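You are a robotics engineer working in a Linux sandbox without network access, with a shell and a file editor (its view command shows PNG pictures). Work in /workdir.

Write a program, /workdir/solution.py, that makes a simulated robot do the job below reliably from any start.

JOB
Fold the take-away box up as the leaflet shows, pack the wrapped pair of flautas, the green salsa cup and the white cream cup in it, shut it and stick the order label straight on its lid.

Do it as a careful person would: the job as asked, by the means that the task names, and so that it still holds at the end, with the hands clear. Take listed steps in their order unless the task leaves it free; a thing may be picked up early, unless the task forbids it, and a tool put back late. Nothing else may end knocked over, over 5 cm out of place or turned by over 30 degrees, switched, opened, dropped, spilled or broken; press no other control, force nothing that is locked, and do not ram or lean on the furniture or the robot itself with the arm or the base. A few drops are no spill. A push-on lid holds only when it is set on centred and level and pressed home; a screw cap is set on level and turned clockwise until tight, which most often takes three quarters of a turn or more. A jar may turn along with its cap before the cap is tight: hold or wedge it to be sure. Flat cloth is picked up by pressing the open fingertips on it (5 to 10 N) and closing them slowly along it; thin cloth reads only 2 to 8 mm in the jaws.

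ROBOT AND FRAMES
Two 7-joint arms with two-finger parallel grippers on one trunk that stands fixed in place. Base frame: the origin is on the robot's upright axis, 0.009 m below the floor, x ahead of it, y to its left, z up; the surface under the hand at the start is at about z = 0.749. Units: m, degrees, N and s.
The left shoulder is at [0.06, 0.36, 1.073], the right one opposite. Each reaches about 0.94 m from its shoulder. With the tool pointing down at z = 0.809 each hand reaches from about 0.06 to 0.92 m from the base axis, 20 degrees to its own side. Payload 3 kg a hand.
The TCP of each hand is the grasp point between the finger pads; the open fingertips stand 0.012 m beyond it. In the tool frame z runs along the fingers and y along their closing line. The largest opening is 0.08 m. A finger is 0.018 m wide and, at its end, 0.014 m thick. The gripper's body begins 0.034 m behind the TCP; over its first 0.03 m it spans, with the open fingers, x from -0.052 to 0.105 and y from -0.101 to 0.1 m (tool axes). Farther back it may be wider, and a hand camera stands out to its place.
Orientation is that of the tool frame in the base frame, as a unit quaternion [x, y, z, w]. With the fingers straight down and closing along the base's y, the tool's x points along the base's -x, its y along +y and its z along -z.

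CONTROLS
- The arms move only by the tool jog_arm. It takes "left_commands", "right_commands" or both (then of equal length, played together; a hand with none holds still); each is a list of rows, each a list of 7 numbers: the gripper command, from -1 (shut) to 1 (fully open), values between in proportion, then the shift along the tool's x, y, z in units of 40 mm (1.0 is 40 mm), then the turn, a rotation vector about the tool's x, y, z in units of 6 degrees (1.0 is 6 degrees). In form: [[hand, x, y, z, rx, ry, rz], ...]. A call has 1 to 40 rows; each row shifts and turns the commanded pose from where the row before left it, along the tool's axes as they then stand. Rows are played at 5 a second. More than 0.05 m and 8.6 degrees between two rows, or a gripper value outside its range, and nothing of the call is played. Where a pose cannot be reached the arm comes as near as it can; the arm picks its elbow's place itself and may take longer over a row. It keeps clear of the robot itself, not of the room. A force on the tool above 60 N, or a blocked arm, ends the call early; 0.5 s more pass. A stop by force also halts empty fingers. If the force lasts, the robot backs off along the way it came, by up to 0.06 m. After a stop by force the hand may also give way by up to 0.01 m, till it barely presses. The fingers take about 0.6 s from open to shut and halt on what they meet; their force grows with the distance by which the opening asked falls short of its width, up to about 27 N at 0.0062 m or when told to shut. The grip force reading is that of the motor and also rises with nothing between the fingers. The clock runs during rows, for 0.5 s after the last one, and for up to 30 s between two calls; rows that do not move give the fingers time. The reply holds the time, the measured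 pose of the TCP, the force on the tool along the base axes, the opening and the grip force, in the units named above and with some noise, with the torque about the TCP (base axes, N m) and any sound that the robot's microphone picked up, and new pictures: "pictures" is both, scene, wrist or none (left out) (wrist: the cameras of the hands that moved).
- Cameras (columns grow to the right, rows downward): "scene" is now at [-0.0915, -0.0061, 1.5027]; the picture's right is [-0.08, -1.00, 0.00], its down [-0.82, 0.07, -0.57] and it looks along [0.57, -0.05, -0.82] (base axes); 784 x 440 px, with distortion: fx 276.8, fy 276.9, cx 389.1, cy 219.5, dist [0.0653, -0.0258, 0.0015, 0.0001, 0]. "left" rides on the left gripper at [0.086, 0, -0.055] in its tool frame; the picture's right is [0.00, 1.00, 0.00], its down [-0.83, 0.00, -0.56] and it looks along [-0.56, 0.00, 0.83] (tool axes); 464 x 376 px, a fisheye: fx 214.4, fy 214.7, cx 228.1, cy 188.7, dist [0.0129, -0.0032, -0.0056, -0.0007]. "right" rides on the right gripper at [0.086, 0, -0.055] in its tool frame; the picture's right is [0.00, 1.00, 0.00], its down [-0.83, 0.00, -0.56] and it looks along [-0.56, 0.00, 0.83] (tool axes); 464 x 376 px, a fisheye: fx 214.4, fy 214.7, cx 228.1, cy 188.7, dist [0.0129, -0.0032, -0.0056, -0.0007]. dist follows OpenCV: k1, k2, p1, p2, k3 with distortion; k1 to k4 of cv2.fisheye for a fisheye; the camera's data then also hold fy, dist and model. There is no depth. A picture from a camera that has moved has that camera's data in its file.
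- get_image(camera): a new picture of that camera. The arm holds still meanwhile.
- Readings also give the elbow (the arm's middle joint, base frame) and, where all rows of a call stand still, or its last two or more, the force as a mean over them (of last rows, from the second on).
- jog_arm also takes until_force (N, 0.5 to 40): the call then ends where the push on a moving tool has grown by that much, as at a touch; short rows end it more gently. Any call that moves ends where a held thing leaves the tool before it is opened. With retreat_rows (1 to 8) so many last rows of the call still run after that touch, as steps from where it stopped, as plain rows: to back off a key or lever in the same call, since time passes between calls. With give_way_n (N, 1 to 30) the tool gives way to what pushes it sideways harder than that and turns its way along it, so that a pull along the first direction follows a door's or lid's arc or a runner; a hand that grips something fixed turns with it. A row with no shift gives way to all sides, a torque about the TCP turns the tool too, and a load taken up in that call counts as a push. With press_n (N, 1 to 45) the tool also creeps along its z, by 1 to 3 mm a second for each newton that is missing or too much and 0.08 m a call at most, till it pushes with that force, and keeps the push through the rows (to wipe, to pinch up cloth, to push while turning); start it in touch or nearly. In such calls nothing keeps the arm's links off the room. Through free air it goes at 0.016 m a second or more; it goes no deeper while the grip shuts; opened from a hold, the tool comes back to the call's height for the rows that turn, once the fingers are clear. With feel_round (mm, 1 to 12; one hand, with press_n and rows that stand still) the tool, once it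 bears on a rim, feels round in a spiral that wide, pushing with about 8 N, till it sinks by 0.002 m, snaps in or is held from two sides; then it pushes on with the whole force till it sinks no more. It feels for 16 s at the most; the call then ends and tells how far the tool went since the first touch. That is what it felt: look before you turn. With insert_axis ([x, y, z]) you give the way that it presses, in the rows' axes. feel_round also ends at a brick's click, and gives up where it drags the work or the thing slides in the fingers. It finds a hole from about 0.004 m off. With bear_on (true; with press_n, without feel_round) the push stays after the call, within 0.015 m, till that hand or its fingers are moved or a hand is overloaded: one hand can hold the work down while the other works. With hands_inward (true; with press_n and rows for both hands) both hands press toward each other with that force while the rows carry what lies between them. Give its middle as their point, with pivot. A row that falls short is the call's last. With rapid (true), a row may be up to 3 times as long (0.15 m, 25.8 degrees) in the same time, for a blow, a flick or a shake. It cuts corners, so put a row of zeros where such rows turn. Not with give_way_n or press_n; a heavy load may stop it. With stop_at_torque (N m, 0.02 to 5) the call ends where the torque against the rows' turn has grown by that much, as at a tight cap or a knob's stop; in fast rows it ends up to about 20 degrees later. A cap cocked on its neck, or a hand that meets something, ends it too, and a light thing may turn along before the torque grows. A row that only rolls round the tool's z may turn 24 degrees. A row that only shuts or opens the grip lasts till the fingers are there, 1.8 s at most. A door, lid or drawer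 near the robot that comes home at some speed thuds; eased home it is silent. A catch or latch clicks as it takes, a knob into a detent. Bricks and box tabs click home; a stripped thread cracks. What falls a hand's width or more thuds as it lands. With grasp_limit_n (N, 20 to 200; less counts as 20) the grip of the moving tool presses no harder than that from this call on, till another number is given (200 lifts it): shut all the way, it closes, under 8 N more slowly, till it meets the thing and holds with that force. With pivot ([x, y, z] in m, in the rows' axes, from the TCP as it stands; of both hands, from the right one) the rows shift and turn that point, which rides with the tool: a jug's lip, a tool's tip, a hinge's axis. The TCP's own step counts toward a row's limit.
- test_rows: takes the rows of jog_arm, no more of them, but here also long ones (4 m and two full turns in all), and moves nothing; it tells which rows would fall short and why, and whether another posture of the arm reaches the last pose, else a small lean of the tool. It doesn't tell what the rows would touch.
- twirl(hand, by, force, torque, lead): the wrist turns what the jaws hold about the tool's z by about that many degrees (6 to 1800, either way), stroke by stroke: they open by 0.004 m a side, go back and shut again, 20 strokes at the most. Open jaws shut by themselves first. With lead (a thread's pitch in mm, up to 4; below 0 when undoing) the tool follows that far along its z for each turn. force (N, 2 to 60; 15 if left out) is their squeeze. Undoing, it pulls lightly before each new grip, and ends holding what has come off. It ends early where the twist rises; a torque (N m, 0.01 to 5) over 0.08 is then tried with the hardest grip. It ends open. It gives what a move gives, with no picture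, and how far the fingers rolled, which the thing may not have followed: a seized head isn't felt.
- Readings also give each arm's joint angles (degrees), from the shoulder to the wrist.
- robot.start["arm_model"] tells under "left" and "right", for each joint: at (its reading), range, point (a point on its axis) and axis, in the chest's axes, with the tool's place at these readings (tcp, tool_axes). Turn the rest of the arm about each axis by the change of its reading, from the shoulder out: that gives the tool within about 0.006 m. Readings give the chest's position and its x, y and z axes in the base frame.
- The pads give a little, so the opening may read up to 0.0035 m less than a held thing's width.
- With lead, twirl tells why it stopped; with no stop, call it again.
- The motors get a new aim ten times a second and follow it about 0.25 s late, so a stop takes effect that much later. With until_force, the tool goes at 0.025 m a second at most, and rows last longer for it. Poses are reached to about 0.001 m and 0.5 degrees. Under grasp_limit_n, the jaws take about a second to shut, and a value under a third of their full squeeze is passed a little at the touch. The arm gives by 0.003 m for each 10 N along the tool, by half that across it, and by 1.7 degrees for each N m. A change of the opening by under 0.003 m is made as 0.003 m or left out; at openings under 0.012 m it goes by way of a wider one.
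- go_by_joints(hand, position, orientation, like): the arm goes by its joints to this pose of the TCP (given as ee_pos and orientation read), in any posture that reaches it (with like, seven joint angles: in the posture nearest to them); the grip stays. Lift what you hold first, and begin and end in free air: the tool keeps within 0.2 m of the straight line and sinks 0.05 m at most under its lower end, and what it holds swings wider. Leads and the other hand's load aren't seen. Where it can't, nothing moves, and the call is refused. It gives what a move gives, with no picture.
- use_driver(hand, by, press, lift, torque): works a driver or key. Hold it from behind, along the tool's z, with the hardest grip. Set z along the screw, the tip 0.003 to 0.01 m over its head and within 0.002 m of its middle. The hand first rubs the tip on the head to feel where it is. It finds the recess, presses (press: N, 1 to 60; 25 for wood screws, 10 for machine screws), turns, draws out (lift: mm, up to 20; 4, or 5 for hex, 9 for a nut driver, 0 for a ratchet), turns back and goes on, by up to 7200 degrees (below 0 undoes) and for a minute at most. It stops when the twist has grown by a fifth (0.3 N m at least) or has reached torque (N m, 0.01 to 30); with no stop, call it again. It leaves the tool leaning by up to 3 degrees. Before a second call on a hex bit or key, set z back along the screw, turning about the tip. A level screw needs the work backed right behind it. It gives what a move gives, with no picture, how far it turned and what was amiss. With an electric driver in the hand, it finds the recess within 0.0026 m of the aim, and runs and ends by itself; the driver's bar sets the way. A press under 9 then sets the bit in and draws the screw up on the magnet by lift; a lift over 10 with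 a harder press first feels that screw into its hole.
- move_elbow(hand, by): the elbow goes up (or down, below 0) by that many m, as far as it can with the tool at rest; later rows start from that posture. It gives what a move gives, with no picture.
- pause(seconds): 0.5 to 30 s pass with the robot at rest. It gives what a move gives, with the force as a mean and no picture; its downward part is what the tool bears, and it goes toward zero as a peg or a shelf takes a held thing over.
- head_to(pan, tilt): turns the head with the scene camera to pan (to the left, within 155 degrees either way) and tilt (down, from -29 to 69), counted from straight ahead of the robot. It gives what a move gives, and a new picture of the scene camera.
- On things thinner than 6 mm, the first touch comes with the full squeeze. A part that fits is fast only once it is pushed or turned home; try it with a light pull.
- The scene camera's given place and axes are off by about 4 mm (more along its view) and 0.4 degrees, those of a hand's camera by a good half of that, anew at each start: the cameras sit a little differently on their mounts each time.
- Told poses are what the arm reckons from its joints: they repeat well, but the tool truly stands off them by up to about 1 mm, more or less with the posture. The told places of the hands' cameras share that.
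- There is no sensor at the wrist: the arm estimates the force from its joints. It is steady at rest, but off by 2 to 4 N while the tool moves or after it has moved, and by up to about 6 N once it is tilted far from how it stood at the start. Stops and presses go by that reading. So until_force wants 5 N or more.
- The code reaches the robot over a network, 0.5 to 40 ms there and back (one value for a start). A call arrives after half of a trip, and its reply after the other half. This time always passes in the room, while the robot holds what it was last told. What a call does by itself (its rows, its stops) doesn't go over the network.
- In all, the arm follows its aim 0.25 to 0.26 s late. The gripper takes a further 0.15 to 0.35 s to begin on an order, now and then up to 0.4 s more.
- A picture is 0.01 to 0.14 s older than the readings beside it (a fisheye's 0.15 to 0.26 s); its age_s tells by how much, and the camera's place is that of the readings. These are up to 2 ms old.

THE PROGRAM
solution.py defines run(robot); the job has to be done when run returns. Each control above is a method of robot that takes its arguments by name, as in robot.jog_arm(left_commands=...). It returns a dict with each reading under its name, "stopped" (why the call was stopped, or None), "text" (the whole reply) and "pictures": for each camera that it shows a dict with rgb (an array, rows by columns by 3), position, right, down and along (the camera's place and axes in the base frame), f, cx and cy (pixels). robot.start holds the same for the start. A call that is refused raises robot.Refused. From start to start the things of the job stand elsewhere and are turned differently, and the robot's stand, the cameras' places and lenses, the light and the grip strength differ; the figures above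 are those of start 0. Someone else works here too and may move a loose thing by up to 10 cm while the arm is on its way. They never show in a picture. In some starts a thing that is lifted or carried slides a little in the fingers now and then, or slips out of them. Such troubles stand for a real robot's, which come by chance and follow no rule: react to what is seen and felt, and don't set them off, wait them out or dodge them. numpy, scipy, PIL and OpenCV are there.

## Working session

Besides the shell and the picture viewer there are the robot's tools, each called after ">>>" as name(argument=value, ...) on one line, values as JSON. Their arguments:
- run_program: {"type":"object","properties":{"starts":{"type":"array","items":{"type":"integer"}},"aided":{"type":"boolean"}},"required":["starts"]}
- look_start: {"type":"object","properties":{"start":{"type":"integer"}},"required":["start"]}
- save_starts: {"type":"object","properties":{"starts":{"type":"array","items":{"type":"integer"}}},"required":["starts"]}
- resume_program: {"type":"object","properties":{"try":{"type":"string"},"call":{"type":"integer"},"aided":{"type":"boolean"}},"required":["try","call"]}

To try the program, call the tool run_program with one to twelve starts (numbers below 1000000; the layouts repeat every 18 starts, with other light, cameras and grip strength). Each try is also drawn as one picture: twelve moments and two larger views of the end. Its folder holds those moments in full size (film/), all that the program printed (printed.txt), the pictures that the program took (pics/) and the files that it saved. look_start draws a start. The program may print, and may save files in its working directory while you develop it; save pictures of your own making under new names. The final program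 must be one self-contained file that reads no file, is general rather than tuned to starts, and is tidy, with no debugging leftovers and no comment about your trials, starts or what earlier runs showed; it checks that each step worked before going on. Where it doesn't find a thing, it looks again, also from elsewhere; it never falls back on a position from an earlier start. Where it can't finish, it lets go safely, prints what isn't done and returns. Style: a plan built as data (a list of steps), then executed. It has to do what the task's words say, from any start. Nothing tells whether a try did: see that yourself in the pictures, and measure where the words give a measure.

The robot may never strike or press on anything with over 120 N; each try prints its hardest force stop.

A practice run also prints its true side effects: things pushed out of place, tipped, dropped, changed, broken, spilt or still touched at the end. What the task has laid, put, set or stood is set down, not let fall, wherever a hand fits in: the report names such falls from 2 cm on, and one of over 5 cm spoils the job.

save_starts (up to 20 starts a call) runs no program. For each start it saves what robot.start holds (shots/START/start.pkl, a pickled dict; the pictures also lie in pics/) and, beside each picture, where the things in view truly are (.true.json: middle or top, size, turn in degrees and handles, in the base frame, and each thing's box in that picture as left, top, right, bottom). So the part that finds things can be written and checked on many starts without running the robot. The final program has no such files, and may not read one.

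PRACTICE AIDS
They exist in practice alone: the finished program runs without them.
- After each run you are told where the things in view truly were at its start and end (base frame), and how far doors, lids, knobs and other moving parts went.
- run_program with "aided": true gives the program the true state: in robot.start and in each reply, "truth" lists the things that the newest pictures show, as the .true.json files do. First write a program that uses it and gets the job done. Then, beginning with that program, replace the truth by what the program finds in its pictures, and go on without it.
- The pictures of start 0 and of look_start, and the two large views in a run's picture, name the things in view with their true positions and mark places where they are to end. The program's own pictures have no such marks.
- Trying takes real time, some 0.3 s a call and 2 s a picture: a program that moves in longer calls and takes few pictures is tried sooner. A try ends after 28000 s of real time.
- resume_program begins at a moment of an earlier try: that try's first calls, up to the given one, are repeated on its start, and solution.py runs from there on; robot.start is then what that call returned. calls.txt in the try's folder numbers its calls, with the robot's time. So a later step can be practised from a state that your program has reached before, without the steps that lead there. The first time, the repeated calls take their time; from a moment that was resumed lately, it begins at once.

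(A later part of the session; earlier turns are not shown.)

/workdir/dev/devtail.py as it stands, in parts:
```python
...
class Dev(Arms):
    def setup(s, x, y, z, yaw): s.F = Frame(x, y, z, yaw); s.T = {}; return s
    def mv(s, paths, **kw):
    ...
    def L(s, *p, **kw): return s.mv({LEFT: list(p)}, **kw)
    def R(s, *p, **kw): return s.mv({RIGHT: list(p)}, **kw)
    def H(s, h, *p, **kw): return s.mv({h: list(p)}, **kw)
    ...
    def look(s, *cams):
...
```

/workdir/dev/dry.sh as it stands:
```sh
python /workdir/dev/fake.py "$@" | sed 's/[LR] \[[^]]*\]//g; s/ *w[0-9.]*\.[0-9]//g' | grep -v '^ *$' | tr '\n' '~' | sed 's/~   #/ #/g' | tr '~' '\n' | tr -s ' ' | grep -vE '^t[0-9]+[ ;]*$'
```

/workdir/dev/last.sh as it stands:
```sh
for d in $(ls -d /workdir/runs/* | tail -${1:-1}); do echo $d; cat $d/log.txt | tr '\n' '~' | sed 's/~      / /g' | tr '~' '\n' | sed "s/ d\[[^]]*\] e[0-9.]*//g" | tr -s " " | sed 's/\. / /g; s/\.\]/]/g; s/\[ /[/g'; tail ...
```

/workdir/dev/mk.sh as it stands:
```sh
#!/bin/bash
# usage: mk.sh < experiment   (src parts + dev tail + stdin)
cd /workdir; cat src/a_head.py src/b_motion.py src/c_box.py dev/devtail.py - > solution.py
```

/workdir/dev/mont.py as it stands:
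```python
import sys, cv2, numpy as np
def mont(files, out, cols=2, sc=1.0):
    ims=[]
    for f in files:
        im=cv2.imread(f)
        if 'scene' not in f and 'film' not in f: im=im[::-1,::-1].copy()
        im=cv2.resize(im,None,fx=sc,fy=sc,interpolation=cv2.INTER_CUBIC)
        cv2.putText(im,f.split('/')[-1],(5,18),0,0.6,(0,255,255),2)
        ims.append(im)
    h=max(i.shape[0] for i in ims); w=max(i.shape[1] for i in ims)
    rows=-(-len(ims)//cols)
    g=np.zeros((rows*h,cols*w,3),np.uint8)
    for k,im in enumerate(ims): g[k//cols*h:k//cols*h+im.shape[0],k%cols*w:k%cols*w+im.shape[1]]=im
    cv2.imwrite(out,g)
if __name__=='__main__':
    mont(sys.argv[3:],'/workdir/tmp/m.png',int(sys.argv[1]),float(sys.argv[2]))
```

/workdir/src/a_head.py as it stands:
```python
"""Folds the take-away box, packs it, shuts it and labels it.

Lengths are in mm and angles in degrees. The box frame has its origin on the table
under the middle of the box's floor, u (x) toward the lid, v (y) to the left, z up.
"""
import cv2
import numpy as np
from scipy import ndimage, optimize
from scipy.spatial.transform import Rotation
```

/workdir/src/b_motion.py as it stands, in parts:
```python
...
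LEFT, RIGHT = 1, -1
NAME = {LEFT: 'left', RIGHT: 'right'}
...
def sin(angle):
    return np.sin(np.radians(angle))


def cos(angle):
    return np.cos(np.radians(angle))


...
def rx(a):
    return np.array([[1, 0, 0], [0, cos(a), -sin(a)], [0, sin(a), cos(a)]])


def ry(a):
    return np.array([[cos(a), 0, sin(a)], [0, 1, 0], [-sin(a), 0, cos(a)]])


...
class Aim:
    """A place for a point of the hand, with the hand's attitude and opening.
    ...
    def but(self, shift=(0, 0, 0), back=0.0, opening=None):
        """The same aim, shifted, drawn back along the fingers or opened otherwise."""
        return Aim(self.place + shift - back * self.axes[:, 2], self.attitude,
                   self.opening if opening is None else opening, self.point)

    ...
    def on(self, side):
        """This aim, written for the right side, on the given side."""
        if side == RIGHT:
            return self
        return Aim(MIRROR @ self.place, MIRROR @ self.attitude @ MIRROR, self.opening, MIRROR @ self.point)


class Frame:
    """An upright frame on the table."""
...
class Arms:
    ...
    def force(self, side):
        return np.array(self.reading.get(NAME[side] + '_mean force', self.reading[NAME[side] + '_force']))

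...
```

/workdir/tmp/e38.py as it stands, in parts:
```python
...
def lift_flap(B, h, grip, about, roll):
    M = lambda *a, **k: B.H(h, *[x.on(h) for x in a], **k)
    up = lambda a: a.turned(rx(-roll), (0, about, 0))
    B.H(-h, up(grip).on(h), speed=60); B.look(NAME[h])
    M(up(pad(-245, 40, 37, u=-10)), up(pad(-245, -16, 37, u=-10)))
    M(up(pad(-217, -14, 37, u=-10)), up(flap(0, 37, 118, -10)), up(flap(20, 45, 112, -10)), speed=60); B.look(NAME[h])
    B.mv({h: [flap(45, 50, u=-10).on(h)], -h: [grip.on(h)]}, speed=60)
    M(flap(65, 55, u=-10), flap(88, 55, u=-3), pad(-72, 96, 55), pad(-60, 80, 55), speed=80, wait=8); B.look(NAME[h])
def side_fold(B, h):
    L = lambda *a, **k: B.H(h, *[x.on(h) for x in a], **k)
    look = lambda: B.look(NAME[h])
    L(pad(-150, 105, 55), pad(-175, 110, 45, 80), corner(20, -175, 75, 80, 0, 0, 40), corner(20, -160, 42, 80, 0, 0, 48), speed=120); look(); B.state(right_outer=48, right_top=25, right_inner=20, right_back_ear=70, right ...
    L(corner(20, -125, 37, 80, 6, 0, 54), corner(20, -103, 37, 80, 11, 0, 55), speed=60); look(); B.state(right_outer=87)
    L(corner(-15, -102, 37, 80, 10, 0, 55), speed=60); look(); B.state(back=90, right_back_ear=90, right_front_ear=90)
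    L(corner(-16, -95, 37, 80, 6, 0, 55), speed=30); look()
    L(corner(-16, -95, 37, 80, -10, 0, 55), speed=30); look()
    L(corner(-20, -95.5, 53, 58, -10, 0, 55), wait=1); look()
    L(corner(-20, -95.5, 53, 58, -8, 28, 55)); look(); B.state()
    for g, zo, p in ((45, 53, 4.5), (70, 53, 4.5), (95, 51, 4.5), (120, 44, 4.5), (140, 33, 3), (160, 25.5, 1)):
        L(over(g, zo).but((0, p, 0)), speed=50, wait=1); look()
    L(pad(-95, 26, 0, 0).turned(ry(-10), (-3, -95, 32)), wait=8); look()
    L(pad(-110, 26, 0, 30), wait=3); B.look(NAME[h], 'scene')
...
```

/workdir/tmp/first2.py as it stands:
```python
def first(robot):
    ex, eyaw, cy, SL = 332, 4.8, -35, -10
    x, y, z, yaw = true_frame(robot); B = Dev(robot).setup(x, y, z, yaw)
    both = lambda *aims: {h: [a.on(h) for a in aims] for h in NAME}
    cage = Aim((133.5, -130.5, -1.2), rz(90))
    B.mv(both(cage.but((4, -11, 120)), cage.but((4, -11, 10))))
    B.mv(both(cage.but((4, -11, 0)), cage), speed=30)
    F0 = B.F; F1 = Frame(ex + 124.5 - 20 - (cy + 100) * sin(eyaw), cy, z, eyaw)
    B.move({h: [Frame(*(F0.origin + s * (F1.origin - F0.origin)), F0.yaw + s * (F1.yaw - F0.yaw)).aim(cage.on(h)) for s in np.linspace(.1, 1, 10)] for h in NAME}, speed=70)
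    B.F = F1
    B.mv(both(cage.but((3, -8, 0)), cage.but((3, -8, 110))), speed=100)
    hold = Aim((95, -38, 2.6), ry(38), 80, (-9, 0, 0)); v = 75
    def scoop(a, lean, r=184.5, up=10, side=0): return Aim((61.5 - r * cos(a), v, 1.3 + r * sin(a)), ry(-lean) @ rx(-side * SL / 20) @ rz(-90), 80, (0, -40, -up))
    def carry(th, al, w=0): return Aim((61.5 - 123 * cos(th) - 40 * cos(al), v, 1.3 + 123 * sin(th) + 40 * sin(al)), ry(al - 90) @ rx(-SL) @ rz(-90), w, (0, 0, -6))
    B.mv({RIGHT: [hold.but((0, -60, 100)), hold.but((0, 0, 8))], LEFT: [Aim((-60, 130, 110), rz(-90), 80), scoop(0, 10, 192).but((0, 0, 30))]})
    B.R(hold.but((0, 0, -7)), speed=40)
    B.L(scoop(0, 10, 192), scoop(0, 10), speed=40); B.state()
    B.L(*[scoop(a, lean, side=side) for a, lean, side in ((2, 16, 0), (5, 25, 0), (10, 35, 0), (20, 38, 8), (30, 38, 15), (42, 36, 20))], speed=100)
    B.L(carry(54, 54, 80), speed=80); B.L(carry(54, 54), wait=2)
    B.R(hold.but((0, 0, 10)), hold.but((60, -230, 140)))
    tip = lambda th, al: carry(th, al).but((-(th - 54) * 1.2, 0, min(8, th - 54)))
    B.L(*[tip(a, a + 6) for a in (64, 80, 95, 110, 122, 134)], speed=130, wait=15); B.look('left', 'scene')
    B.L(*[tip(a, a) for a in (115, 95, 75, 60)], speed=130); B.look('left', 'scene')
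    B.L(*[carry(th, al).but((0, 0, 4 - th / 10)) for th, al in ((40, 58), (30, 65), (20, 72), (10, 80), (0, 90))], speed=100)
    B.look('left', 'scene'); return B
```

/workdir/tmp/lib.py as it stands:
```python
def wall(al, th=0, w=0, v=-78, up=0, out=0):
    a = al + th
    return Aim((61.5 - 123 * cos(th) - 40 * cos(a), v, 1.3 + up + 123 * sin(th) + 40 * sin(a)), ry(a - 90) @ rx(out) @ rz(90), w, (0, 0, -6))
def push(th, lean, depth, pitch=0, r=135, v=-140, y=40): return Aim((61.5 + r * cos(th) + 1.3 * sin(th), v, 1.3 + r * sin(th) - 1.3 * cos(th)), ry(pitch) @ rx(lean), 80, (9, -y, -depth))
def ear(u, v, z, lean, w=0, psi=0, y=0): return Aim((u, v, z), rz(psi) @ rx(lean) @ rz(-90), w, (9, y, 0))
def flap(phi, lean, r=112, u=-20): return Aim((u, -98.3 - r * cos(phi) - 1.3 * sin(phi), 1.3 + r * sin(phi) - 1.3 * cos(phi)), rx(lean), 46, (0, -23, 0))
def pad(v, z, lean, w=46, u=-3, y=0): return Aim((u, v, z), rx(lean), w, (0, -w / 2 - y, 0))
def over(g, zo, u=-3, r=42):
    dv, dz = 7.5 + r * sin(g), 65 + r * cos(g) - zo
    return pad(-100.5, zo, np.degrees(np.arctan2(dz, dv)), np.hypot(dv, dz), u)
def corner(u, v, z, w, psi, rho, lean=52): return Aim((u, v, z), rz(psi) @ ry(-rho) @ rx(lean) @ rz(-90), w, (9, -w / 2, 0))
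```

View /workdir/runs/039_start14/film.png

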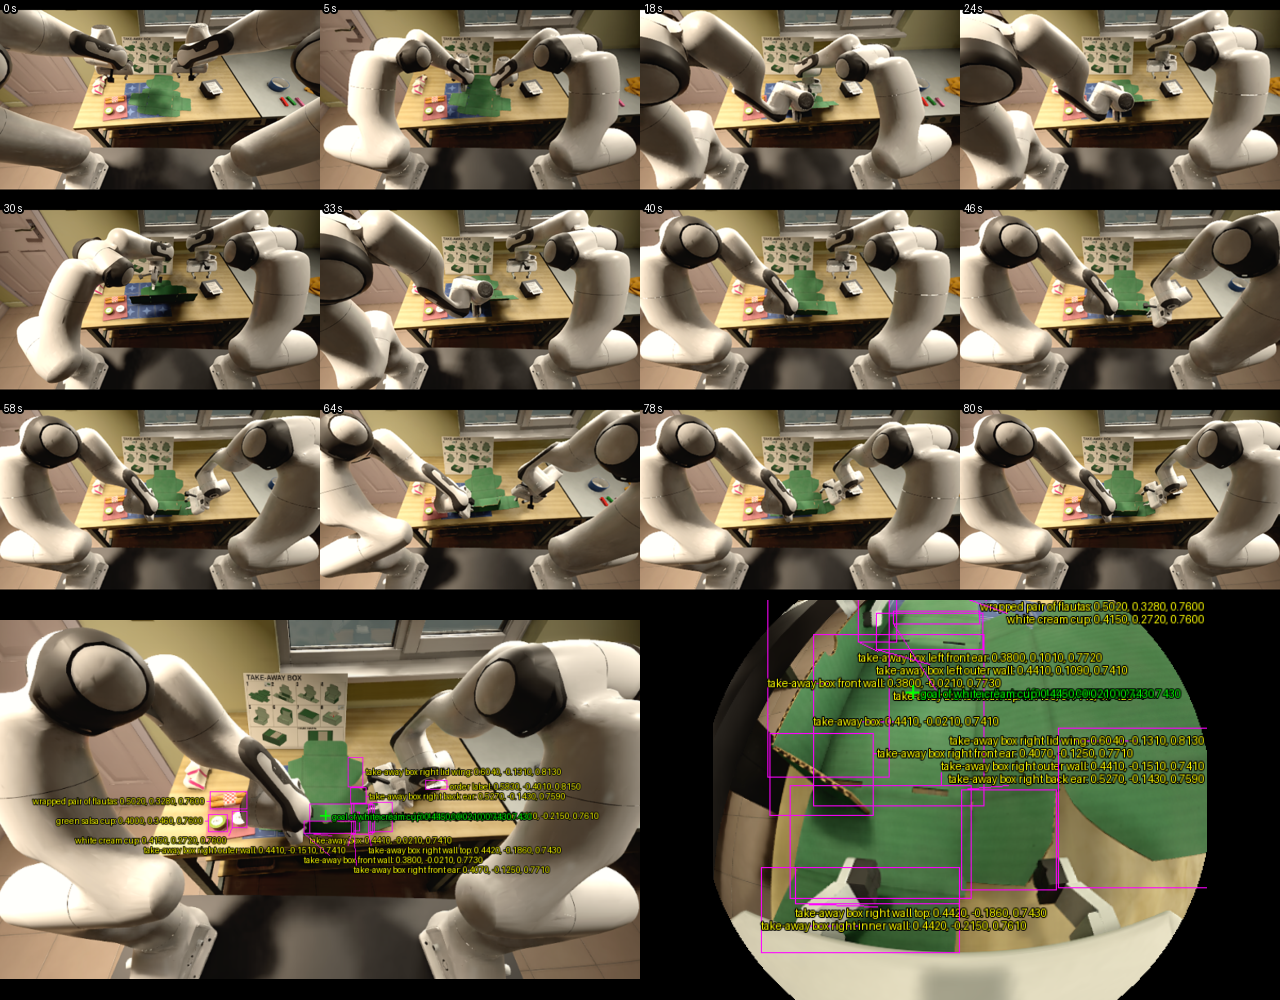

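```bash
cd /workdir
cat >> tmp/lib.py <<'E'
def fork(phi, bend, w=8, d=35, u=-5):
    a = phi + bend
    return Aim((u, -98.3 - 63 * cos(phi) - d * cos(a) - 1.3 * sin(a), 1.3 + 63 * sin(phi) + d * sin(a) - 1.3 * cos(a)), rx(90 - a + 6), w, (0, -w / 2, 0))
E
python - <<'E'
s=open('tmp/first2.py').read()
a=s.index("    tip = lambda"); b=s.index("    B.look('left', 'scene'); return B")
s=s[:a]+'''    tip = lambda th, al, du=-100, dz=0: carry(th, al).but((du, 0, dz))
    B.L(tip(62, 68, 0, 14), tip(75, 82, -100, 14), speed=130); B.L(tip(88, 96, -100, 3), speed=80); B.look('left')
    B.L(*[tip(a, a + 9) for a in (100, 112, 124, 136)], speed=100, wait=20); B.look('left', 'scene')
    B.L(*[tip(a, a, -100, 3) for a in (115, 95, 75)], speed=130); B.look('left', 'scene')
    B.L(*[tip(th, al, du, dz) for th, al, du, dz in ((62, 66, -50, 10), (55, 60, 0, 8), (40, 58, 0, 0), (30, 65, 0, 1), (20, 72, 0, 2), (10, 80, 0, 3), (0, 90, 0, 4))], speed=100)
'''+s[b:]
open('tmp/first2.py','w').write(s)
s=open('tmp/e38.py').read()
a=s.index("    M(up(pad(-217"); b=s.index("def side_fold")
s=s[:a]+'''    M(up(pad(-217, -14, 40, u=-10)), up(flap(0, 42, 116, -10)), up(fork(12, 25, 46, 50)), up(fork(14, 30, 46)), speed=70); B.look(NAME[h])
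    M(up(fork(14, 30)), speed=35, wait=1); B.look(NAME[h])
    B.mv({h: [fork(40, 20).on(h)], -h: [grip.on(h)]}, speed=60); B.look(NAME[h])
    M(fork(58, 12), fork(75, 8), fork(90, 3), speed=80, wait=8); B.look(NAME[h])
    M(pad(-100, 100, 25), speed=35); M(pad(-72, 96, 45), pad(-60, 80, 55), speed=80); B.look(NAME[h])
'''+s[b:]
open('tmp/e38.py','w').write(s)
E
sed -i "s/BW~~/BW''/; s/'BW''%.0f'/'BW^%.0f'/; s/BW~/BW*/" dev/devtail.py; grep -n "BW" dev/devtail.py
cat tmp/lib.py tmp/first2.py tmp/e38.py | dev/mk.sh; dev/dry.sh 14 | tail -22
```

```text
38:            o.append('BW*%.0f' % (np.degrees(np.arctan2(d[2], d[0] - 61.5)) - l['now'] * .487))
43:                o.append('BW^%.0f' % (np.degrees(np.arctan2(d[2], d[0] - 61.5) - np.arctan2(27.5 * sin(e['now']), 30.7)))); break
t15 #0 near lfA-floor:3, lfB-front:1, rfA-back:0, rfB-back:1, rblock-lid:6, rfB-right back ear:1
t40 #1 near lfA-front:0, lfB-front:0, lfA-left front ear:1, lfB-left front ear:1
t44 joint:11(r4)
t78 #2 near lfA-front:0, lfB-front:0, lfA-left front ear:1, lfB-left front ear:1
t79 #3 near lfA-front:0, lfB-front:0, lfA-left front ear:1, lfB-left front ear:1, rfB-right back ear:1, rbody-right wing:2, rfB-right outer:2
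t80 #4 near lfA-front:0, lfB-front:0, rfA-back:1, lfA-left front ear:1, lfB-left front ear:1, rfB-right outer:1
t84 #5 near lfA-front:0, lfB-front:0, lfA-left front ear:1, lfB-left front ear:1, rfB-right front ear:1, rbody-right wing:3, rfB-right outer:0
t90 arms:35(block/body)
t91 arms:17(block/body)
t92 arms:19(block/body)
t93 arms:27(block/body)
t96 arms:35(block/body)
t97 arms:38(block/body)
```

>>> run_program(starts=[14], aided=true)

```text
start 14: the program ran to its end; ended at 102 s after 87 calls; force stops 0; side effects: order box front is still touched; order box right inner is still touched; picture: runs/040_start14/film.png
truly, at the start (base frame, m): take-away box middle [0.506, -0.002, 0.741], turned -96.0 degrees; wrapped pair of flautas middle [0.502, 0.328, 0.76], turned -78.0 degrees; take-away box inside top [0.509, -0.003, 0.743], turned -96.0 degrees; green salsa cup middle [0.4, 0.346, 0.76], turned -78.0 degrees; white cream cup middle [0.415, 0.272, 0.76], turned -78.0 degrees; order label middle [0.583, -0.401, 0.815], turned -75.0 degrees; take-away box right wall top middle [0.487, -0.166, 0.741], turned to 0.0 degrees (shut 90.0, open 0.0); take-away box right outer wall middle [0.491, -0.131, 0.741], turned to 0.0 degrees (shut 90.0, open 0.0); take-away box right inner wall middle [0.483, -0.2, 0.741], turned to 0.0 degrees (shut 90.0, open 0.0); take-away box left inner wall middle [0.528, 0.196, 0.741], turned to 0.0 degrees (shut 90.0, open 0.0); pink prep board middle [0.447, 0.317, 0.743], turned -78.0 degrees; take-away box right back ear middle [0.583, -0.134, 0.741], turned to 0.0 degrees (shut 90.0, open 0.0); take-away box left wall top middle [0.524, 0.162, 0.741], turned to 0.0 degrees (shut 90.0, open 0.0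); take-away box left outer wall middle [0.52, 0.127, 0.741], turned to 0.0 degrees (shut 90.0, open 0.0); take-away box right front ear middle [0.401, -0.113, 0.741], turned to -0.0 degrees (shut 90.0, open 0.0); take-away box left front ear middle [0.428, 0.13, 0.741], turned to -0.0 degrees (shut 90.0, open 0.0)
truly, at the end (base frame, m): take-away box middle [0.45, -0.039, 0.741], turned -90.0 degrees; wrapped pair of flautas middle [0.502, 0.328, 0.76], turned -78.0 degrees; take-away box inside top [0.454, -0.039, 0.743], turned -90.0 degrees; green salsa cup middle [0.4, 0.346, 0.76], turned -78.0 degrees; white cream cup middle [0.415, 0.272, 0.76], turned -78.0 degrees; order label middle [0.583, -0.401, 0.815], turned -75.0 degrees; take-away box right outer wall middle [0.449, -0.137, 0.773], turned to 89.5 degrees (shut 90.0, open 0.0); take-away box right inner wall middle [0.449, -0.125, 0.778], turned to 110.8 degrees (shut 90.0, open 0.0); take-away box right wall top middle [0.449, -0.135, 0.806], turned to 56.5 degrees (shut 90.0, open 0.0); take-away box right front ear middle [0.415, -0.134, 0.772], turned to 89.5 degrees (shut 90.0, open 0.0); take-away box right back ear middle [0.487, -0.134, 0.775], turned to 89.5 degrees (shut 90.0, open 0.0); take-away box left front ear middle [0.388, 0.084, 0.771], turned to -0.3 degrees (shut 90.0, open 0.0); take-away box front wall middle [0.388, -0.039, 0.772], turned to 89.7 degrees (shut 90.0, open 0.0); take-away box left outer wall middle [0.45, 0.091, 0.741], turned to 0.5 degrees (shut 90.0, open 0.0); take-away box left wall top middle [0.45, 0.126, 0.742], turned to 1.2 degrees (shut 90.0, open 0.0); take-away box back wall middle [0.515, -0.039, 0.773], turned to 82.4 degrees (shut 90.0, open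 0.0)
truly, parts that move: take-away box right wall top turns from 90 (shut) to 0 (open) degrees: 0 at the start, -0.1 to 66 on the way, 56.5 at the end; take-away box right outer wall turns from 90 (shut) to 0 (open) degrees: 0 at the start, 0 to 90.6 on the way, 89.5 at the end; take-away box right inner wall turns from 90 (shut) to 0 (open) degrees: 0 at the start, -0.1 to 116.8 on the way, 110.8 at the end; take-away box left inner wall turns from 90 (shut) to 0 (open) degrees: 0 at the start, 0 to 3.9 on the way, 3.6 at the end; take-away box right back ear turns from 90 (shut) to 0 (open) degrees: 0 at the start, 0 to 124.4 on the way, 89.5 at the end; take-away box left wall top turns from 90 (shut) to 0 (open) degrees: 0 at the start, 0 to 5.2 on the way, 1.2 at the end; take-away box left outer wall turns from 90 (shut) to 0 (open) degrees: 0 at the start, -0.6 to 2.3 on the way, 0.5 at the end; take-away box right front ear turns from 90 (shut) to 0 (open) degrees: -0 at the start, -0 to 128.6 on the way, 89.5 at the end
```

```bash
cd /workdir && dev/last.sh 1 | tail -n +11
```

```text
t23 R [155 -268 142.6] w80.1 F[-0.9 1.5 0.6] 
t25 L [-75.9 75 173.7] w2.9 F[-0.6 0.3 -0.8] 
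t26 L [-38.6 75 167 ] w2.9 F[-0.9 -1.3 -0.1] box [-29 2.4 66 ] y0 t77 BW=73 FW=18
t32 L [82.7 75 109.7] w2.9 F[3.1 -2.5 -0.8] box [3.2 2.7 46 ] y0 t138 BW=135 FW=7 L=3
t34 L [-80.7 75 161.7] w2.9 F[-0.5 0.4 -0.5] box [-51 3.3 63 ] y0 t71 BW=70 FW=4
t37 L [-61.5 75 45.3] w2.9 F[-0.5 -1.5 2.1] box [0.2 3 3 ] y0 t1 BW=61 FW=88
t38 L [-61.5 72 45 ] w2.9 F[-0.4 0.4 0.5] box [0 0 2] y0 t1 BW=61 FW=88
t40 L [-61.5 72 45 ] w8.8 F[-1.1 -0.3 -0.2] 
t41 L [-61.5 78 42.3] w8.4 F[1.8 0.4 3.1] box [13 4 2] y1 t1 BW=61 FW=75
t43 L [-61.5 78 42.3] w2.9 F[2.1 -0.5 5.6] box [1 3 1] y0 t0 BW=61 FW=89
t47 R [-88 -135 38] w0.0 F[-1.2 0.2 1.6] 
t49 R [-28 -80 38] w0.0 F[-0.5 -2.1 0.9] 
t51 R [108 -165 45] w79.6 F[-1 -0.5 0 ] 
t52 R [108 -136 36] w79.6 F[-1.3 0.4 0.7] box [0 4 1] y0 t0 BW^63 FW=90 RFE=63
t53 R [36 -108 38] w79.9 F[-0.6 -0.8 0 ] 
t55 R [28 -106 38] w49.7 F[-1.1 -1.6 1 ] 
t58 R [28 -73 33] w49.7 F[-0.2 -4.1 1.8] box [0 4 1] y0 t0 BW=75 FW=90 RBE=124 RFE=129
t60 R [28 -135 38] w49.7 F[0 -1.9 -0.7] 
t63 R [-40 -215 170] w45.8 F[-0.1 0.2 -0.7] box [0 4 1] y0 t0 BW=69 FW=90 RFE=72
t64 L [-61.5 90.1 73 ] w2.9 F[3 1.6 2.4] box [-1 8 39] y0 t14 FW=82 LIW=4 LOW=2 LWT=5 RFE=72
t65 R [-10 -237.9 83.1] w45.8 F[-1.5 -0.5 -0.1] 
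t68 R [-5 -168.1 125.4] w46.0 F[-0.2 -3.9 2 ] box [0 9 36] y0 t13 FW=81 LIW=4 LOW=2 LWT=4 RBE=68 RFE=72 RIW=9 ROW=26 RWT=10
t69 R [-5 -168.1 125.4] w7.7 F[-1.6 -1.6 0.1] box [0 9 37] y0 t13 FW=81 LIW=4 LOW=2 LWT=4 RBE=68 RFE=72 RIW=6 ROW=28 RWT=6
t71 R [-5 -165.2 71.5] w7.9 F[-1 -3.8 0.7] ; L [-61.5 78 42.3] w2.9 F[0 2.5 4 ] box [2 4 1] y1 t0 BW^70 FW=89 RBE=68 RFE=85 RIW=6 ROW=42 RWT=6
t74 R [-5 -97.8 99.3] w7.7 F[-0.2 -0.6 1.2] box [1 4 1] y0 t0 BW^66 FW=90 RBE=88 RFE=89 RIW=4 ROW=86 RWT=5
t75 R [-3 -100 100] w46.0 F[0.1 -1.7 0.7] 
t77 R [-3 -60 80] w45.5 F[-1.4 -9.4 8.5] box [1 7 1] y1 t0 BW^66 FW=90 RBE=98 RFE=93 RIW=40 ROW=91 RWT=42
t81 R [20 -160 42] w79.9 F[-0.1 -1 1.2] box [0 4 1] y0 t0 BW^67 FW=90 RBE=68 RFE=86 RIW=17 ROW=45 RWT=21
t83 R [20 -103 37] w79.9 F[-0.5 -3.2 0.4] box [1 4 1] y0 t0 BW=65 FW=90 RBE=84 RFE=89 RIW=17 ROW=78 RWT=20
t84 R [-15 -102 37] w80.1 F[1.5 -5.1 1.3] box [-1 4 1] y0 t0 BW^88 FW=90 RBE=88 RFE=89 RIW=17 ROW=80 RWT=20
t85 R [-16 -95 37] w80.1 F[-0.1 -4.6 1.5] box [-1 4 1] y0 t0 BW=88 FW=90 RBE=90 RFE=90 RIW=17 ROW=90 RWT=20
t86 R [-16 -95 37] w79.9 F[0.7 -3.9 -0.9] box [0 5 1] y0 t0 BW^84 FW=90 RBE=90 RFE=90 RIW=17 ROW=90 RWT=20
t87 R [-20 -95.5 53 ] w57.4 F[1.7 -6.2 -4.2] box [0 1 8] y-1 t3 BW^80 FW=90 LOW=2 RBE=90 RFE=90 RIW=17 ROW=90 RWT=20
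t88 R [-20 -95.5 53 ] w57.6 F[1.3 -4.5 1 ] box [0 3 4] y0 t2 BW^81 FW=90 LOW=2 RBE=90 RFE=90 RIW=17 ROW=90 RWT=20
t91 R [-3 -96 53] w54.8 F[0.8 -2 1.5] box [0 3 4] y0 t1 BW^78 FW=90 RBE=91 RFE=90 RIW=25 ROW=90 RWT=33
t92 R [-3 -96 53] w54.6 F[-1.6 -3.7 2.3] box [0 3 4] y0 t1 BW=80 FW=90 RBE=92 RFE=90 RIW=34 ROW=90 RWT=47
t94 R [-3 -96 51] w50.6 F[-1.7 -0.1 2 ] box [0 4 3] y0 t1 BW=80 FW=89 RBE=95 RFE=90 RIW=39 ROW=90 RWT=63
t95 R [-3 -96 44] w43.8 F[-1 -1.1 3.6] box [0 5 1] y0 t0 BW=80 FW=90 RBE=95 RFE=90 RIW=58 ROW=90 RWT=66
t96 R [-3 -97.5 33 ] w34.8 F[-0.2 0.3 2.6] box [0 4 1] y0 t0 BW=81 FW=90 RBE=91 RFE=90 RIW=80 ROW=89 RWT=64
t97 R [-3 -99.5 25.5] w22.0 F[0.3 1.5 3.3] box [0 4 1] y0 t0 BW=81 FW=90 RBE=89 RFE=90 RIW=102 ROW=89 RWT=62
t100 R [-2 -95 26.1] w8.8 F[0.5 3.6 3.4] box [0 2 3] y0 t2 BW=82 FW=90 RBE=90 RFE=90 RIW=117 ROW=90 RWT=63
t102 R [-3 -110 26] w29.9 F[0.3 1 -1.6] box [0 3 1] y0 t0 BW=82 FW=90 RBE=90 RFE=90 RIW=111 ROW=90 RWT=56
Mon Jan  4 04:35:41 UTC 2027
```

```bash
cd /workdir && tail -12 runs/040_start14/calls.txt | cut -c1-200; ls runs/040_start14/pics | grep png | tail -8; cd runs/040_start14/pics; python /workdir/dev/mont.py 3 1 $(ls *right.png | tail -6)
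```

```text
76 93.7 s get_image
77 94.8 s jog_arm
78 94.8 s get_image
79 96.0 s jog_arm
80 96.0 s get_image
81 97.1 s jog_arm
82 97.1 s get_image
83 99.7 s jog_arm
84 99.7 s get_image
85 102.0 s jog_arm
86 102.1 s get_image
87 102.1 s get_image
088_right.png
091_right.png
093_right.png
095_right.png
097_right.png
100_right.png
102_right.png
103_scene.png
```

View /workdir/tmp/m.png

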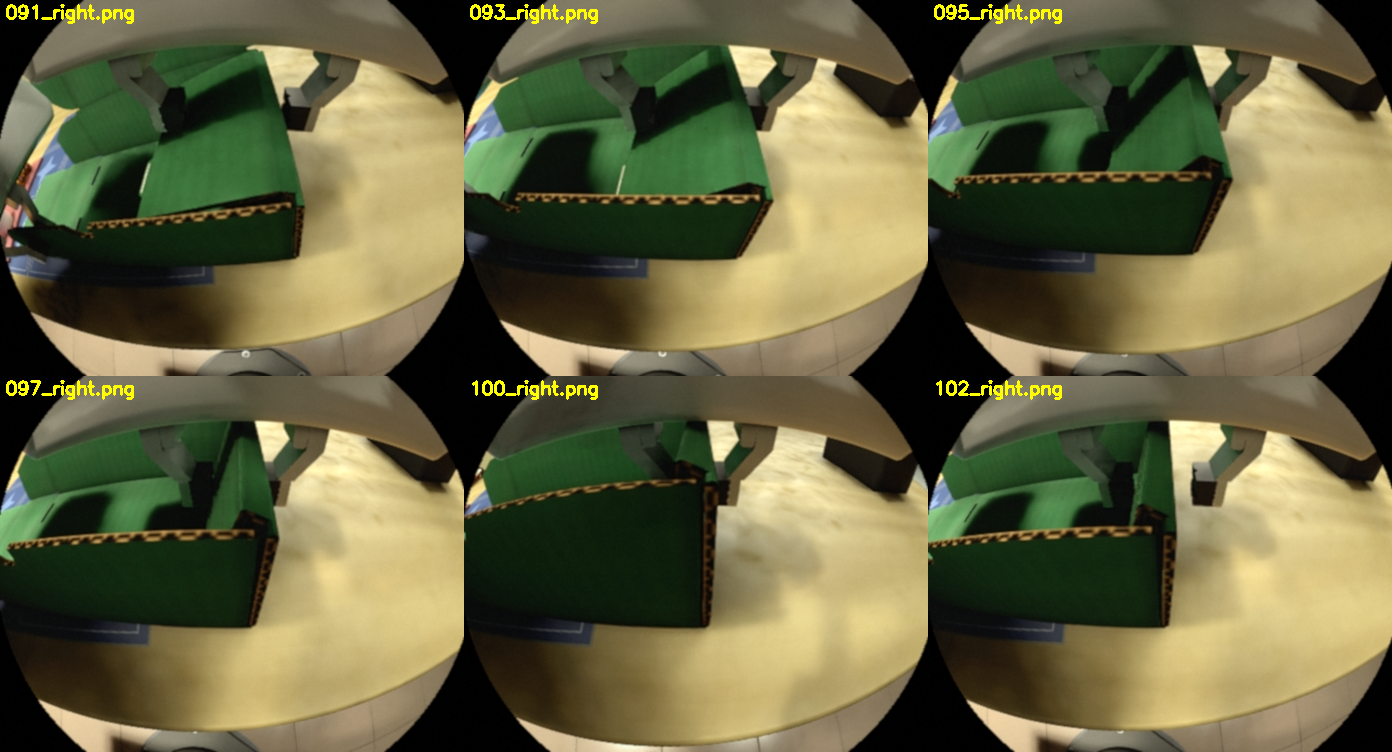

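```bash
cd /workdir
cat > tmp/e41.py <<'E'
def main(robot):
    B = Dev(robot).setup(450, -39, 740, 0)
    g = lambda z, w, p=0, u=-3: Aim((u, -95, z), ry(p), w)
    look = lambda: B.look('right')
    B.R(g(26, 12), speed=20, wait=2); look()
    for z in (23, 21, 19, 17):
        B.R(g(z, 12), speed=20, wait=1); look()
        if B.force(RIGHT)[2] > 20: break
    B.R(g(z, 9), wait=4); look()
    B.R(g(z, 0), wait=4); look()
    B.R(g(z, 30), wait=4); look()
    B.R(g(35, 30), wait=4); look()
E
cat tmp/lib.py tmp/e41.py | dev/mk.sh
```

```text
(no output)
```

>>> resume_program(try="040_start14", call=87, aided=true)

```text
start 14: the program ran to its end; ended at 115 s after 18 calls; force stops 0; side effects: order box front is still touched; order box right inner is still touched; picture: runs/041_start14/film.png
truly, at the start (base frame, m): take-away box middle [0.506, -0.002, 0.741], turned -96.0 degrees; wrapped pair of flautas middle [0.502, 0.328, 0.76], turned -78.0 degrees; take-away box inside top [0.509, -0.003, 0.743], turned -96.0 degrees; green salsa cup middle [0.4, 0.346, 0.76], turned -78.0 degrees; white cream cup middle [0.415, 0.272, 0.76], turned -78.0 degrees; order label middle [0.583, -0.401, 0.815], turned -75.0 degrees; take-away box right wall top middle [0.487, -0.166, 0.741], turned to 0.0 degrees (shut 90.0, open 0.0); take-away box right outer wall middle [0.491, -0.131, 0.741], turned to 0.0 degrees (shut 90.0, open 0.0); take-away box right inner wall middle [0.483, -0.2, 0.741], turned to 0.0 degrees (shut 90.0, open 0.0); take-away box left inner wall middle [0.528, 0.196, 0.741], turned to 0.0 degrees (shut 90.0, open 0.0); pink prep board middle [0.447, 0.317, 0.743], turned -78.0 degrees; take-away box right back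 ear middle [0.583, -0.134, 0.741], turned to 0.0 degrees (shut 90.0, open 0.0); take-away box left wall top middle [0.524, 0.162, 0.741], turned to 0.0 degrees (shut 90.0, open 0.0); take-away box left outer wall middle [0.52, 0.127, 0.741], turned to 0.0 degrees (shut 90.0, open 0.0); take-away box right front ear middle [0.401, -0.113, 0.741], turned to -0.0 degrees (shut 90.0, open 0.0); take-away box left front ear middle [0.428, 0.13, 0.741], turned to -0.0 degrees (shut 90.0, open 0.0)
truly, at the end (base frame, m): take-away box middle [0.449, -0.039, 0.741], turned -90.0 degrees; wrapped pair of flautas middle [0.502, 0.328, 0.76], turned -78.0 degrees; take-away box inside top [0.453, -0.039, 0.743], turned -90.0 degrees; green salsa cup middle [0.4, 0.346, 0.76], turned -78.0 degrees; white cream cup middle [0.415, 0.272, 0.76], turned -78.0 degrees; order label middle [0.583, -0.401, 0.815], turned -75.0 degrees; take-away box right outer wall middle [0.449, -0.138, 0.773], turned to 89.1 degrees (shut 90.0, open 0.0); take-away box right inner wall middle [0.449, -0.122, 0.779], turned to 106.0 degrees (shut 90.0, open 0.0); take-away box right wall top middle [0.449, -0.135, 0.806], turned to 55.4 degrees (shut 90.0, open 0.0); take-away box right front ear middle [0.415, -0.134, 0.772], turned to 89.5 degrees (shut 90.0, open 0.0); take-away box right back ear middle [0.487, -0.134, 0.775], turned to 89.4 degrees (shut 90.0, open 0.0); take-away box left front ear middle [0.388, 0.084, 0.771], turned to -0.3 degrees (shut 90.0, open 0.0); take-away box front wall middle [0.388, -0.039, 0.772], turned to 89.7 degrees (shut 90.0, open 0.0); take-away box left outer wall middle [0.45, 0.091, 0.741], turned to 0.5 degrees (shut 90.0, open 0.0); take-away box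 right lid wing middle [0.527, -0.15, 0.864], turned to 0.1 degrees (shut 90.0, open 0.0); take-away box back wall middle [0.515, -0.039, 0.773], turned to 82.3 degrees (shut 90.0, open 0.0)
truly, parts that move: take-away box right wall top turns from 90 (shut) to 0 (open) degrees: 0 at the start, -0.1 to 68.8 on the way, 55.4 at the end; take-away box right outer wall turns from 90 (shut) to 0 (open) degrees: 0 at the start, 0 to 90.6 on the way, 89.1 at the end; take-away box right inner wall turns from 90 (shut) to 0 (open) degrees: 0 at the start, -0.1 to 119.6 on the way, 106 at the end; take-away box left inner wall turns from 90 (shut) to 0 (open) degrees: 0 at the start, 0 to 3.9 on the way, 3.6 at the end; take-away box right back ear turns from 90 (shut) to 0 (open) degrees: 0 at the start, 0 to 124.4 on the way, 89.4 at the end; take-away box left wall top turns from 90 (shut) to 0 (open) degrees: 0 at the start, 0 to 5.2 on the way, 1.2 at the end; take-away box left outer wall turns from 90 (shut) to 0 (open) degrees: 0 at the start, -0.6 to 2.3 on the way, 0.5 at the end; take-away box right front ear turns from 90 (shut) to 0 (open) degrees: -0 at the start, -0 to 128.6 on the way, 89.5 at the end
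```

```bash
cd /workdir && dev/last.sh 1
```

```text
/workdir/runs/041_start14
t103 R [-3 -95 26] w12.1 F[-0.2 1.7 -0.7] box [0 0 1] y0 t0 BW=82 FW=90 RBE=90 RFE=90 RIW=120 ROW=90 RWT=58
t104 R [-3 -95 23] w12.1 F[0.8 1.5 2 ] box [-1 0 1] y0 t0 BW=82 FW=90 RBE=90 RFE=90 RIW=119 ROW=90 RWT=60
t105 R [-3 -95 21] w12.1 F[0.6 0.9 4 ] box [-1 0 1] y0 t0 BW=82 FW=90 RBE=90 RFE=90 RIW=118 ROW=90 RWT=60
t106 R [-3 -95 19] w12.1 F[-0.9 0.8 10.1] box [-1 1 1] y0 t0 BW=83 FW=90 RBE=90 RFE=90 RIW=115 ROW=90 RWT=64
t107 R [-3 -95 17] w12.1 F[-2.1 0.7 11.5] box [-1 0 1] y0 t0 BW=83 FW=90 RBE=90 RFE=90 RIW=112 ROW=90 RWT=66
t109 R [-3 -95 17] w9.2 F[-3.5 2.2 12.7] box [0 0 1] y0 t0 BW=83 FW=90 RBE=90 RFE=90 RIW=112 ROW=90 RWT=68
t111 R [-3 -95 17] w9.0 F[-2 1.4 12.8] box [0 0 1] y0 t0 BW=83 FW=90 RBE=90 RFE=90 RIW=111 ROW=90 RWT=69
t113 R [-3 -95 17] w30.1 F[0.2 -0.8 1.9] box [0 0 1] y0 t0 BW=82 FW=90 RBE=89 RFE=90 RIW=103 ROW=89 RWT=63
t115 R [-3 -95 35] w30.1 F[-0.8 2.5 -1.5] box [-1 0 1] y0 t0 BW=82 FW=90 RBE=89 RFE=90 RIW=106 ROW=89 RWT=55
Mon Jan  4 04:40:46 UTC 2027
```

```bash
cd /workdir && cat > tmp/e42.py <<'E'
def ears(B, h):
    M = lambda *a, **k: B.H(h, *[x.on(h) for x in a], **k)
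    M(ear(-88, -135, 100, 35), ear(-88, -135, 38, 35))
    M(ear(-55, -127, 38, 40), ear(-32, -106, 38, 40), ear(-28, -80, 38, 45, 0, -10), speed=100)
    M(ear(-28, -135, 38, 45), ear(-10, -170, 45, 30, 80), ear(108, -165, 45, 35, 80, y=40), speed=150)
    M(ear(108, -136, 36, 35, 80, y=40), speed=100); B.look(NAME[h])
    M(ear(55, -128, 38, 40, 80, 5, y=40), ear(36, -108, 38, 48, 80, 10, y=40), speed=100)
    M(ear(28, -106, 38, 52, 50, 0, y=25), wait=2)
    M(ear(28, -73, 33, 57, 50, 0, y=25), speed=60, wait=12); B.look(NAME[h])
    M(ear(28, -135, 38, 45, 50, 0, y=25), speed=60)
def main(robot):
    B = Dev(robot).setup(450, -39, 740, 0)
    g = lambda z, w, p=0, u=-3: Aim((u, -95, z), ry(p), w)
    look = lambda: B.look('right')
    B.R(g(26, 12, 10), speed=20, wait=2); B.R(g(26, 0, 10), wait=3)
    a = wall(90, w=50, v=-78, up=1, out=20).on(LEFT)
    B.L(a, wait=2); B.L(a.but(back=70)); look()
    ears(B, LEFT); look()
    L = lambda *a, **k: B.L(*[x.on(LEFT) for x in a], **k)
    L(corner(0, -125, 37, 80, 6, 0, 54), corner(0, -103, 37, 80, 11, 0, 55), speed=60)
    B.R(g(26, 11), wait=3); look()
    L(corner(-17, -102, 37, 80, 10, 0, 55), speed=60); look()
    for z in (21, 19, 17, 15, 13, 11):
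        B.R(g(z, 11), speed=20, wait=1); look()
        if B.force(RIGHT)[2] > 20: break
    B.R(g(z, 0), wait=4); look()
    B.R(g(z, 30), wait=4); look()
    B.R(g(35, 30), wait=4); look()
    L(corner(0, -103, 37, 80, 11, 0, 55), speed=60); look()
E
cat tmp/lib.py tmp/e42.py | dev/mk.sh
```

```text
(no output)
```

>>> resume_program(try="040_start14", call=87, aided=true)

```text
start 14: the program ran to its end; ended at 143 s after 37 calls; force stops 0; side effects: order box right side is still touched; order box right inner is still touched; picture: runs/042_start14/film.png
truly, at the start (base frame, m): take-away box middle [0.506, -0.002, 0.741], turned -96.0 degrees; wrapped pair of flautas middle [0.502, 0.328, 0.76], turned -78.0 degrees; take-away box inside top [0.509, -0.003, 0.743], turned -96.0 degrees; green salsa cup middle [0.4, 0.346, 0.76], turned -78.0 degrees; white cream cup middle [0.415, 0.272, 0.76], turned -78.0 degrees; order label middle [0.583, -0.401, 0.815], turned -75.0 degrees; take-away box right wall top middle [0.487, -0.166, 0.741], turned to 0.0 degrees (shut 90.0, open 0.0); take-away box right outer wall middle [0.491, -0.131, 0.741], turned to 0.0 degrees (shut 90.0, open 0.0); take-away box right inner wall middle [0.483, -0.2, 0.741], turned to 0.0 degrees (shut 90.0, open 0.0); take-away box left inner wall middle [0.528, 0.196, 0.741], turned to 0.0 degrees (shut 90.0, open 0.0); pink prep board middle [0.447, 0.317, 0.743], turned -78.0 degrees; take-away box right back ear middle [0.583, -0.134, 0.741], turned to 0.0 degrees (shut 90.0, open 0.0); take-away box left wall top middle [0.524, 0.162, 0.741], turned to 0.0 degrees (shut 90.0, open 0.0); take-away box left outer wall middle [0.52, 0.127, 0.741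], turned to 0.0 degrees (shut 90.0, open 0.0); take-away box right front ear middle [0.401, -0.113, 0.741], turned to -0.0 degrees (shut 90.0, open 0.0); take-away box left front ear middle [0.428, 0.13, 0.741], turned to -0.0 degrees (shut 90.0, open 0.0)
truly, at the end (base frame, m): take-away box middle [0.446, -0.05, 0.747], turned -89.0 degrees; wrapped pair of flautas middle [0.502, 0.328, 0.76], turned -78.0 degrees; take-away box inside top [0.45, -0.05, 0.749], turned -89.0 degrees; green salsa cup middle [0.4, 0.346, 0.76], turned -78.0 degrees; white cream cup middle [0.415, 0.272, 0.76], turned -78.0 degrees; order label middle [0.583, -0.401, 0.815], turned -75.0 degrees; take-away box right inner wall middle [0.45, -0.129, 0.79], turned to 104.6 degrees (shut 90.0, open 0.0); take-away box right outer wall middle [0.45, -0.148, 0.782], turned to 89.0 degrees (shut 90.0, open 0.0); take-away box left back ear middle [0.486, 0.055, 0.777], turned to 72.7 degrees (shut 90.0, open 0.0); take-away box right wall top middle [0.451, -0.145, 0.815], turned to 48.4 degrees (shut 90.0, open 0.0); take-away box right front ear middle [0.41, -0.145, 0.786], turned to 89.3 degrees (shut 90.0, open 0.0); take-away box right back ear middle [0.489, -0.143, 0.783], turned to 89.3 degrees (shut 90.0, open 0.0); take-away box left outer wall middle [0.444, 0.08, 0.744], turned to 0.5 degrees (shut 90.0, open 0.0); take-away box left wall top middle [0.443, 0.115, 0.744], turned to 0.9 degrees (shut 90.0, open 0.0); take-away box left front ear middle [0.405, 0.054, 0.78], turned to 71.7 degrees (shut 90.0, open 0.0); take-away box left lid wing middle [0.532, 0.065, 0.863], turned to -1.4 degrees (shut 90.0, open 0.0)
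truly, parts that move: take-away box right wall top turns from 90 (shut) to 0 (open) degrees: 0 at the start, 0 to 60.5 on the way, 48.4 at the end; take-away box right outer wall turns from 90 (shut) to 0 (open) degrees: 0 at the start, 0 to 90.4 on the way, 89 at the end; take-away box right inner wall turns from 90 (shut) to 0 (open) degrees: 0 at the start, 0 to 122.2 on the way, 104.6 at the end; take-away box left inner wall turns from 90 (shut) to 0 (open) degrees: 0 at the start, 0 to 1.2 on the way, 1 at the end; take-away box right back ear turns from 90 (shut) to 0 (open) degrees: 0 at the start, 0 to 90 on the way, 89.3 at the end; take-away box left wall top turns from 90 (shut) to 0 (open) degrees: 0 at the start, 0 to 1.2 on the way, 0.9 at the end; take-away box left outer wall turns from 90 (shut) to 0 (open) degrees: 0 at the start, 0 to 0.5 on the way, 0.5 at the end; take-away box right front ear turns from 90 (shut) to 0 (open) degrees: -0 at the start, -0 to 90 on the way, 89.3 at the end
```

```bash
cd /workdir && dev/last.sh 1
```

```text
/workdir/runs/042_start14
t103 R [-3 -95 26] w12.1 F[-1.1 2.3 -0.4] 
t105 R [-3 -95 26] w8.8 F[-1 2.6 0.2] 
t107 L [-61.5 78 42.3] w49.5 F[1.6 -2 1.3] 
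t108 L [-61.5 101.9 108.1] w49.5 F[1.9 0 0.8] box [0 -1 2] y0 t0 BW=82 FW=90 RBE=90 RFE=90 RIW=121 ROW=90 RWT=59
t113 L [-88 135 38] w0.0 F[2.2 -0.2 3.1] 
t115 L [-28 80 38] w0.0 F[2.3 1.5 2.2] 
t116 L [108 165 45] w79.9 F[2.9 0.4 1.6] 
t117 L [108 136 36] w79.9 F[2.9 0.7 2.8] box [0 -1 1] y0 t0 BW^83 LLW=-2 RBE=90 RFE=90 RIW=120 ROW=90 RWT=59
t119 L [36 108 38] w79.9 F[5 0.1 2 ] 
t120 L [28 106 38] w49.7 F[3.9 1.6 3.4] 
t124 L [28 73 33] w49.7 F[4.8 3.6 4.3] box [0 -1 1] y0 t0 BW=83 LBE=133 LFE=129 RBE=90 RFE=90 RIW=121 ROW=90 RWT=59
t126 L [28 135 38] w49.7 F[3.3 0.6 2.5] box [-1 -1 1] y0 t0 BW^83 LBE=73 LFE=72 RBE=90 RFE=90 RIW=120 ROW=90 RWT=59
t127 L [0 103 37] w79.9 F[4 1.2 2.3] 
t130 R [-3 -95 26] w10.1 F[-1.1 -1.2 0.3] box [-2 -2 1] y0 t0 BW^82 LBE=73 LFE=79 RBE=90 RFE=90 RIW=122 ROW=90 RWT=55
t131 L [-17 102 37] w79.6 F[5.5 1 2.7] box [-6 -1 2] y3 t0 BW^82 LBE=73 LFE=82 RBE=90 RFE=90 RIW=121 ROW=90 RWT=57
t133 R [-3 -95 21] w14.5 F[-0.5 -0.1 4.7] box [-4 -2 1] y2 t0 BW^82 LBE=73 LFE=81 RBE=90 RFE=90 RIW=119 ROW=90 RWT=56
t134 R [-3 -95 19] w11.4 F[-2.1 -2.5 10.3] box [-4 -2 1] y2 t0 BW^82 LBE=73 LFE=82 RBE=90 RFE=90 RIW=120 ROW=90 RWT=57
t135 R [-3 -95 17] w11.4 F[-3.7 -3.3 15.3] box [-4 -1 1] y2 t0 BW^82 LBE=73 LFE=82 RBE=90 RFE=90 RIW=119 ROW=90 RWT=57
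t136 R [-3 -95 15] w11.4 F[-4.9 -4.2 20.9] box [-4 -1 1] y2 t0 BW^82 LBE=73 LFE=82 RBE=90 RFE=90 RIW=119 ROW=90 RWT=58
t137 R [-3 -95 15] w8.8 F[-5.4 -3.8 20.3] box [-3 0 1] y2 t0 BW^82 LBE=73 LFE=82 RBE=90 RFE=90 RIW=119 ROW=90 RWT=60
t140 R [-3 -95 15] w29.9 F[-0.6 0.5 0.2] box [-4 -4 1] y2 t0 BW^82 LBE=73 LFE=78 RBE=89 RFE=89 RIW=108 ROW=89 RWT=53
t142 R [-3 -95 35] w30.1 F[-1.1 -1.4 -0.4] box [-4 -11 7] y1 t3 BW^83 LBE=73 LFE=72 RBE=89 RFE=89 RIW=105 ROW=89 RWT=48
t143 L [0 103 37] w79.9 F[4.5 0.2 2.1] box [-4 -11 7] y1 t3 BW^83 LBE=73 LFE=72 RBE=89 RFE=89 RIW=105 ROW=89 RWT=48
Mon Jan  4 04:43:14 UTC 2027
```

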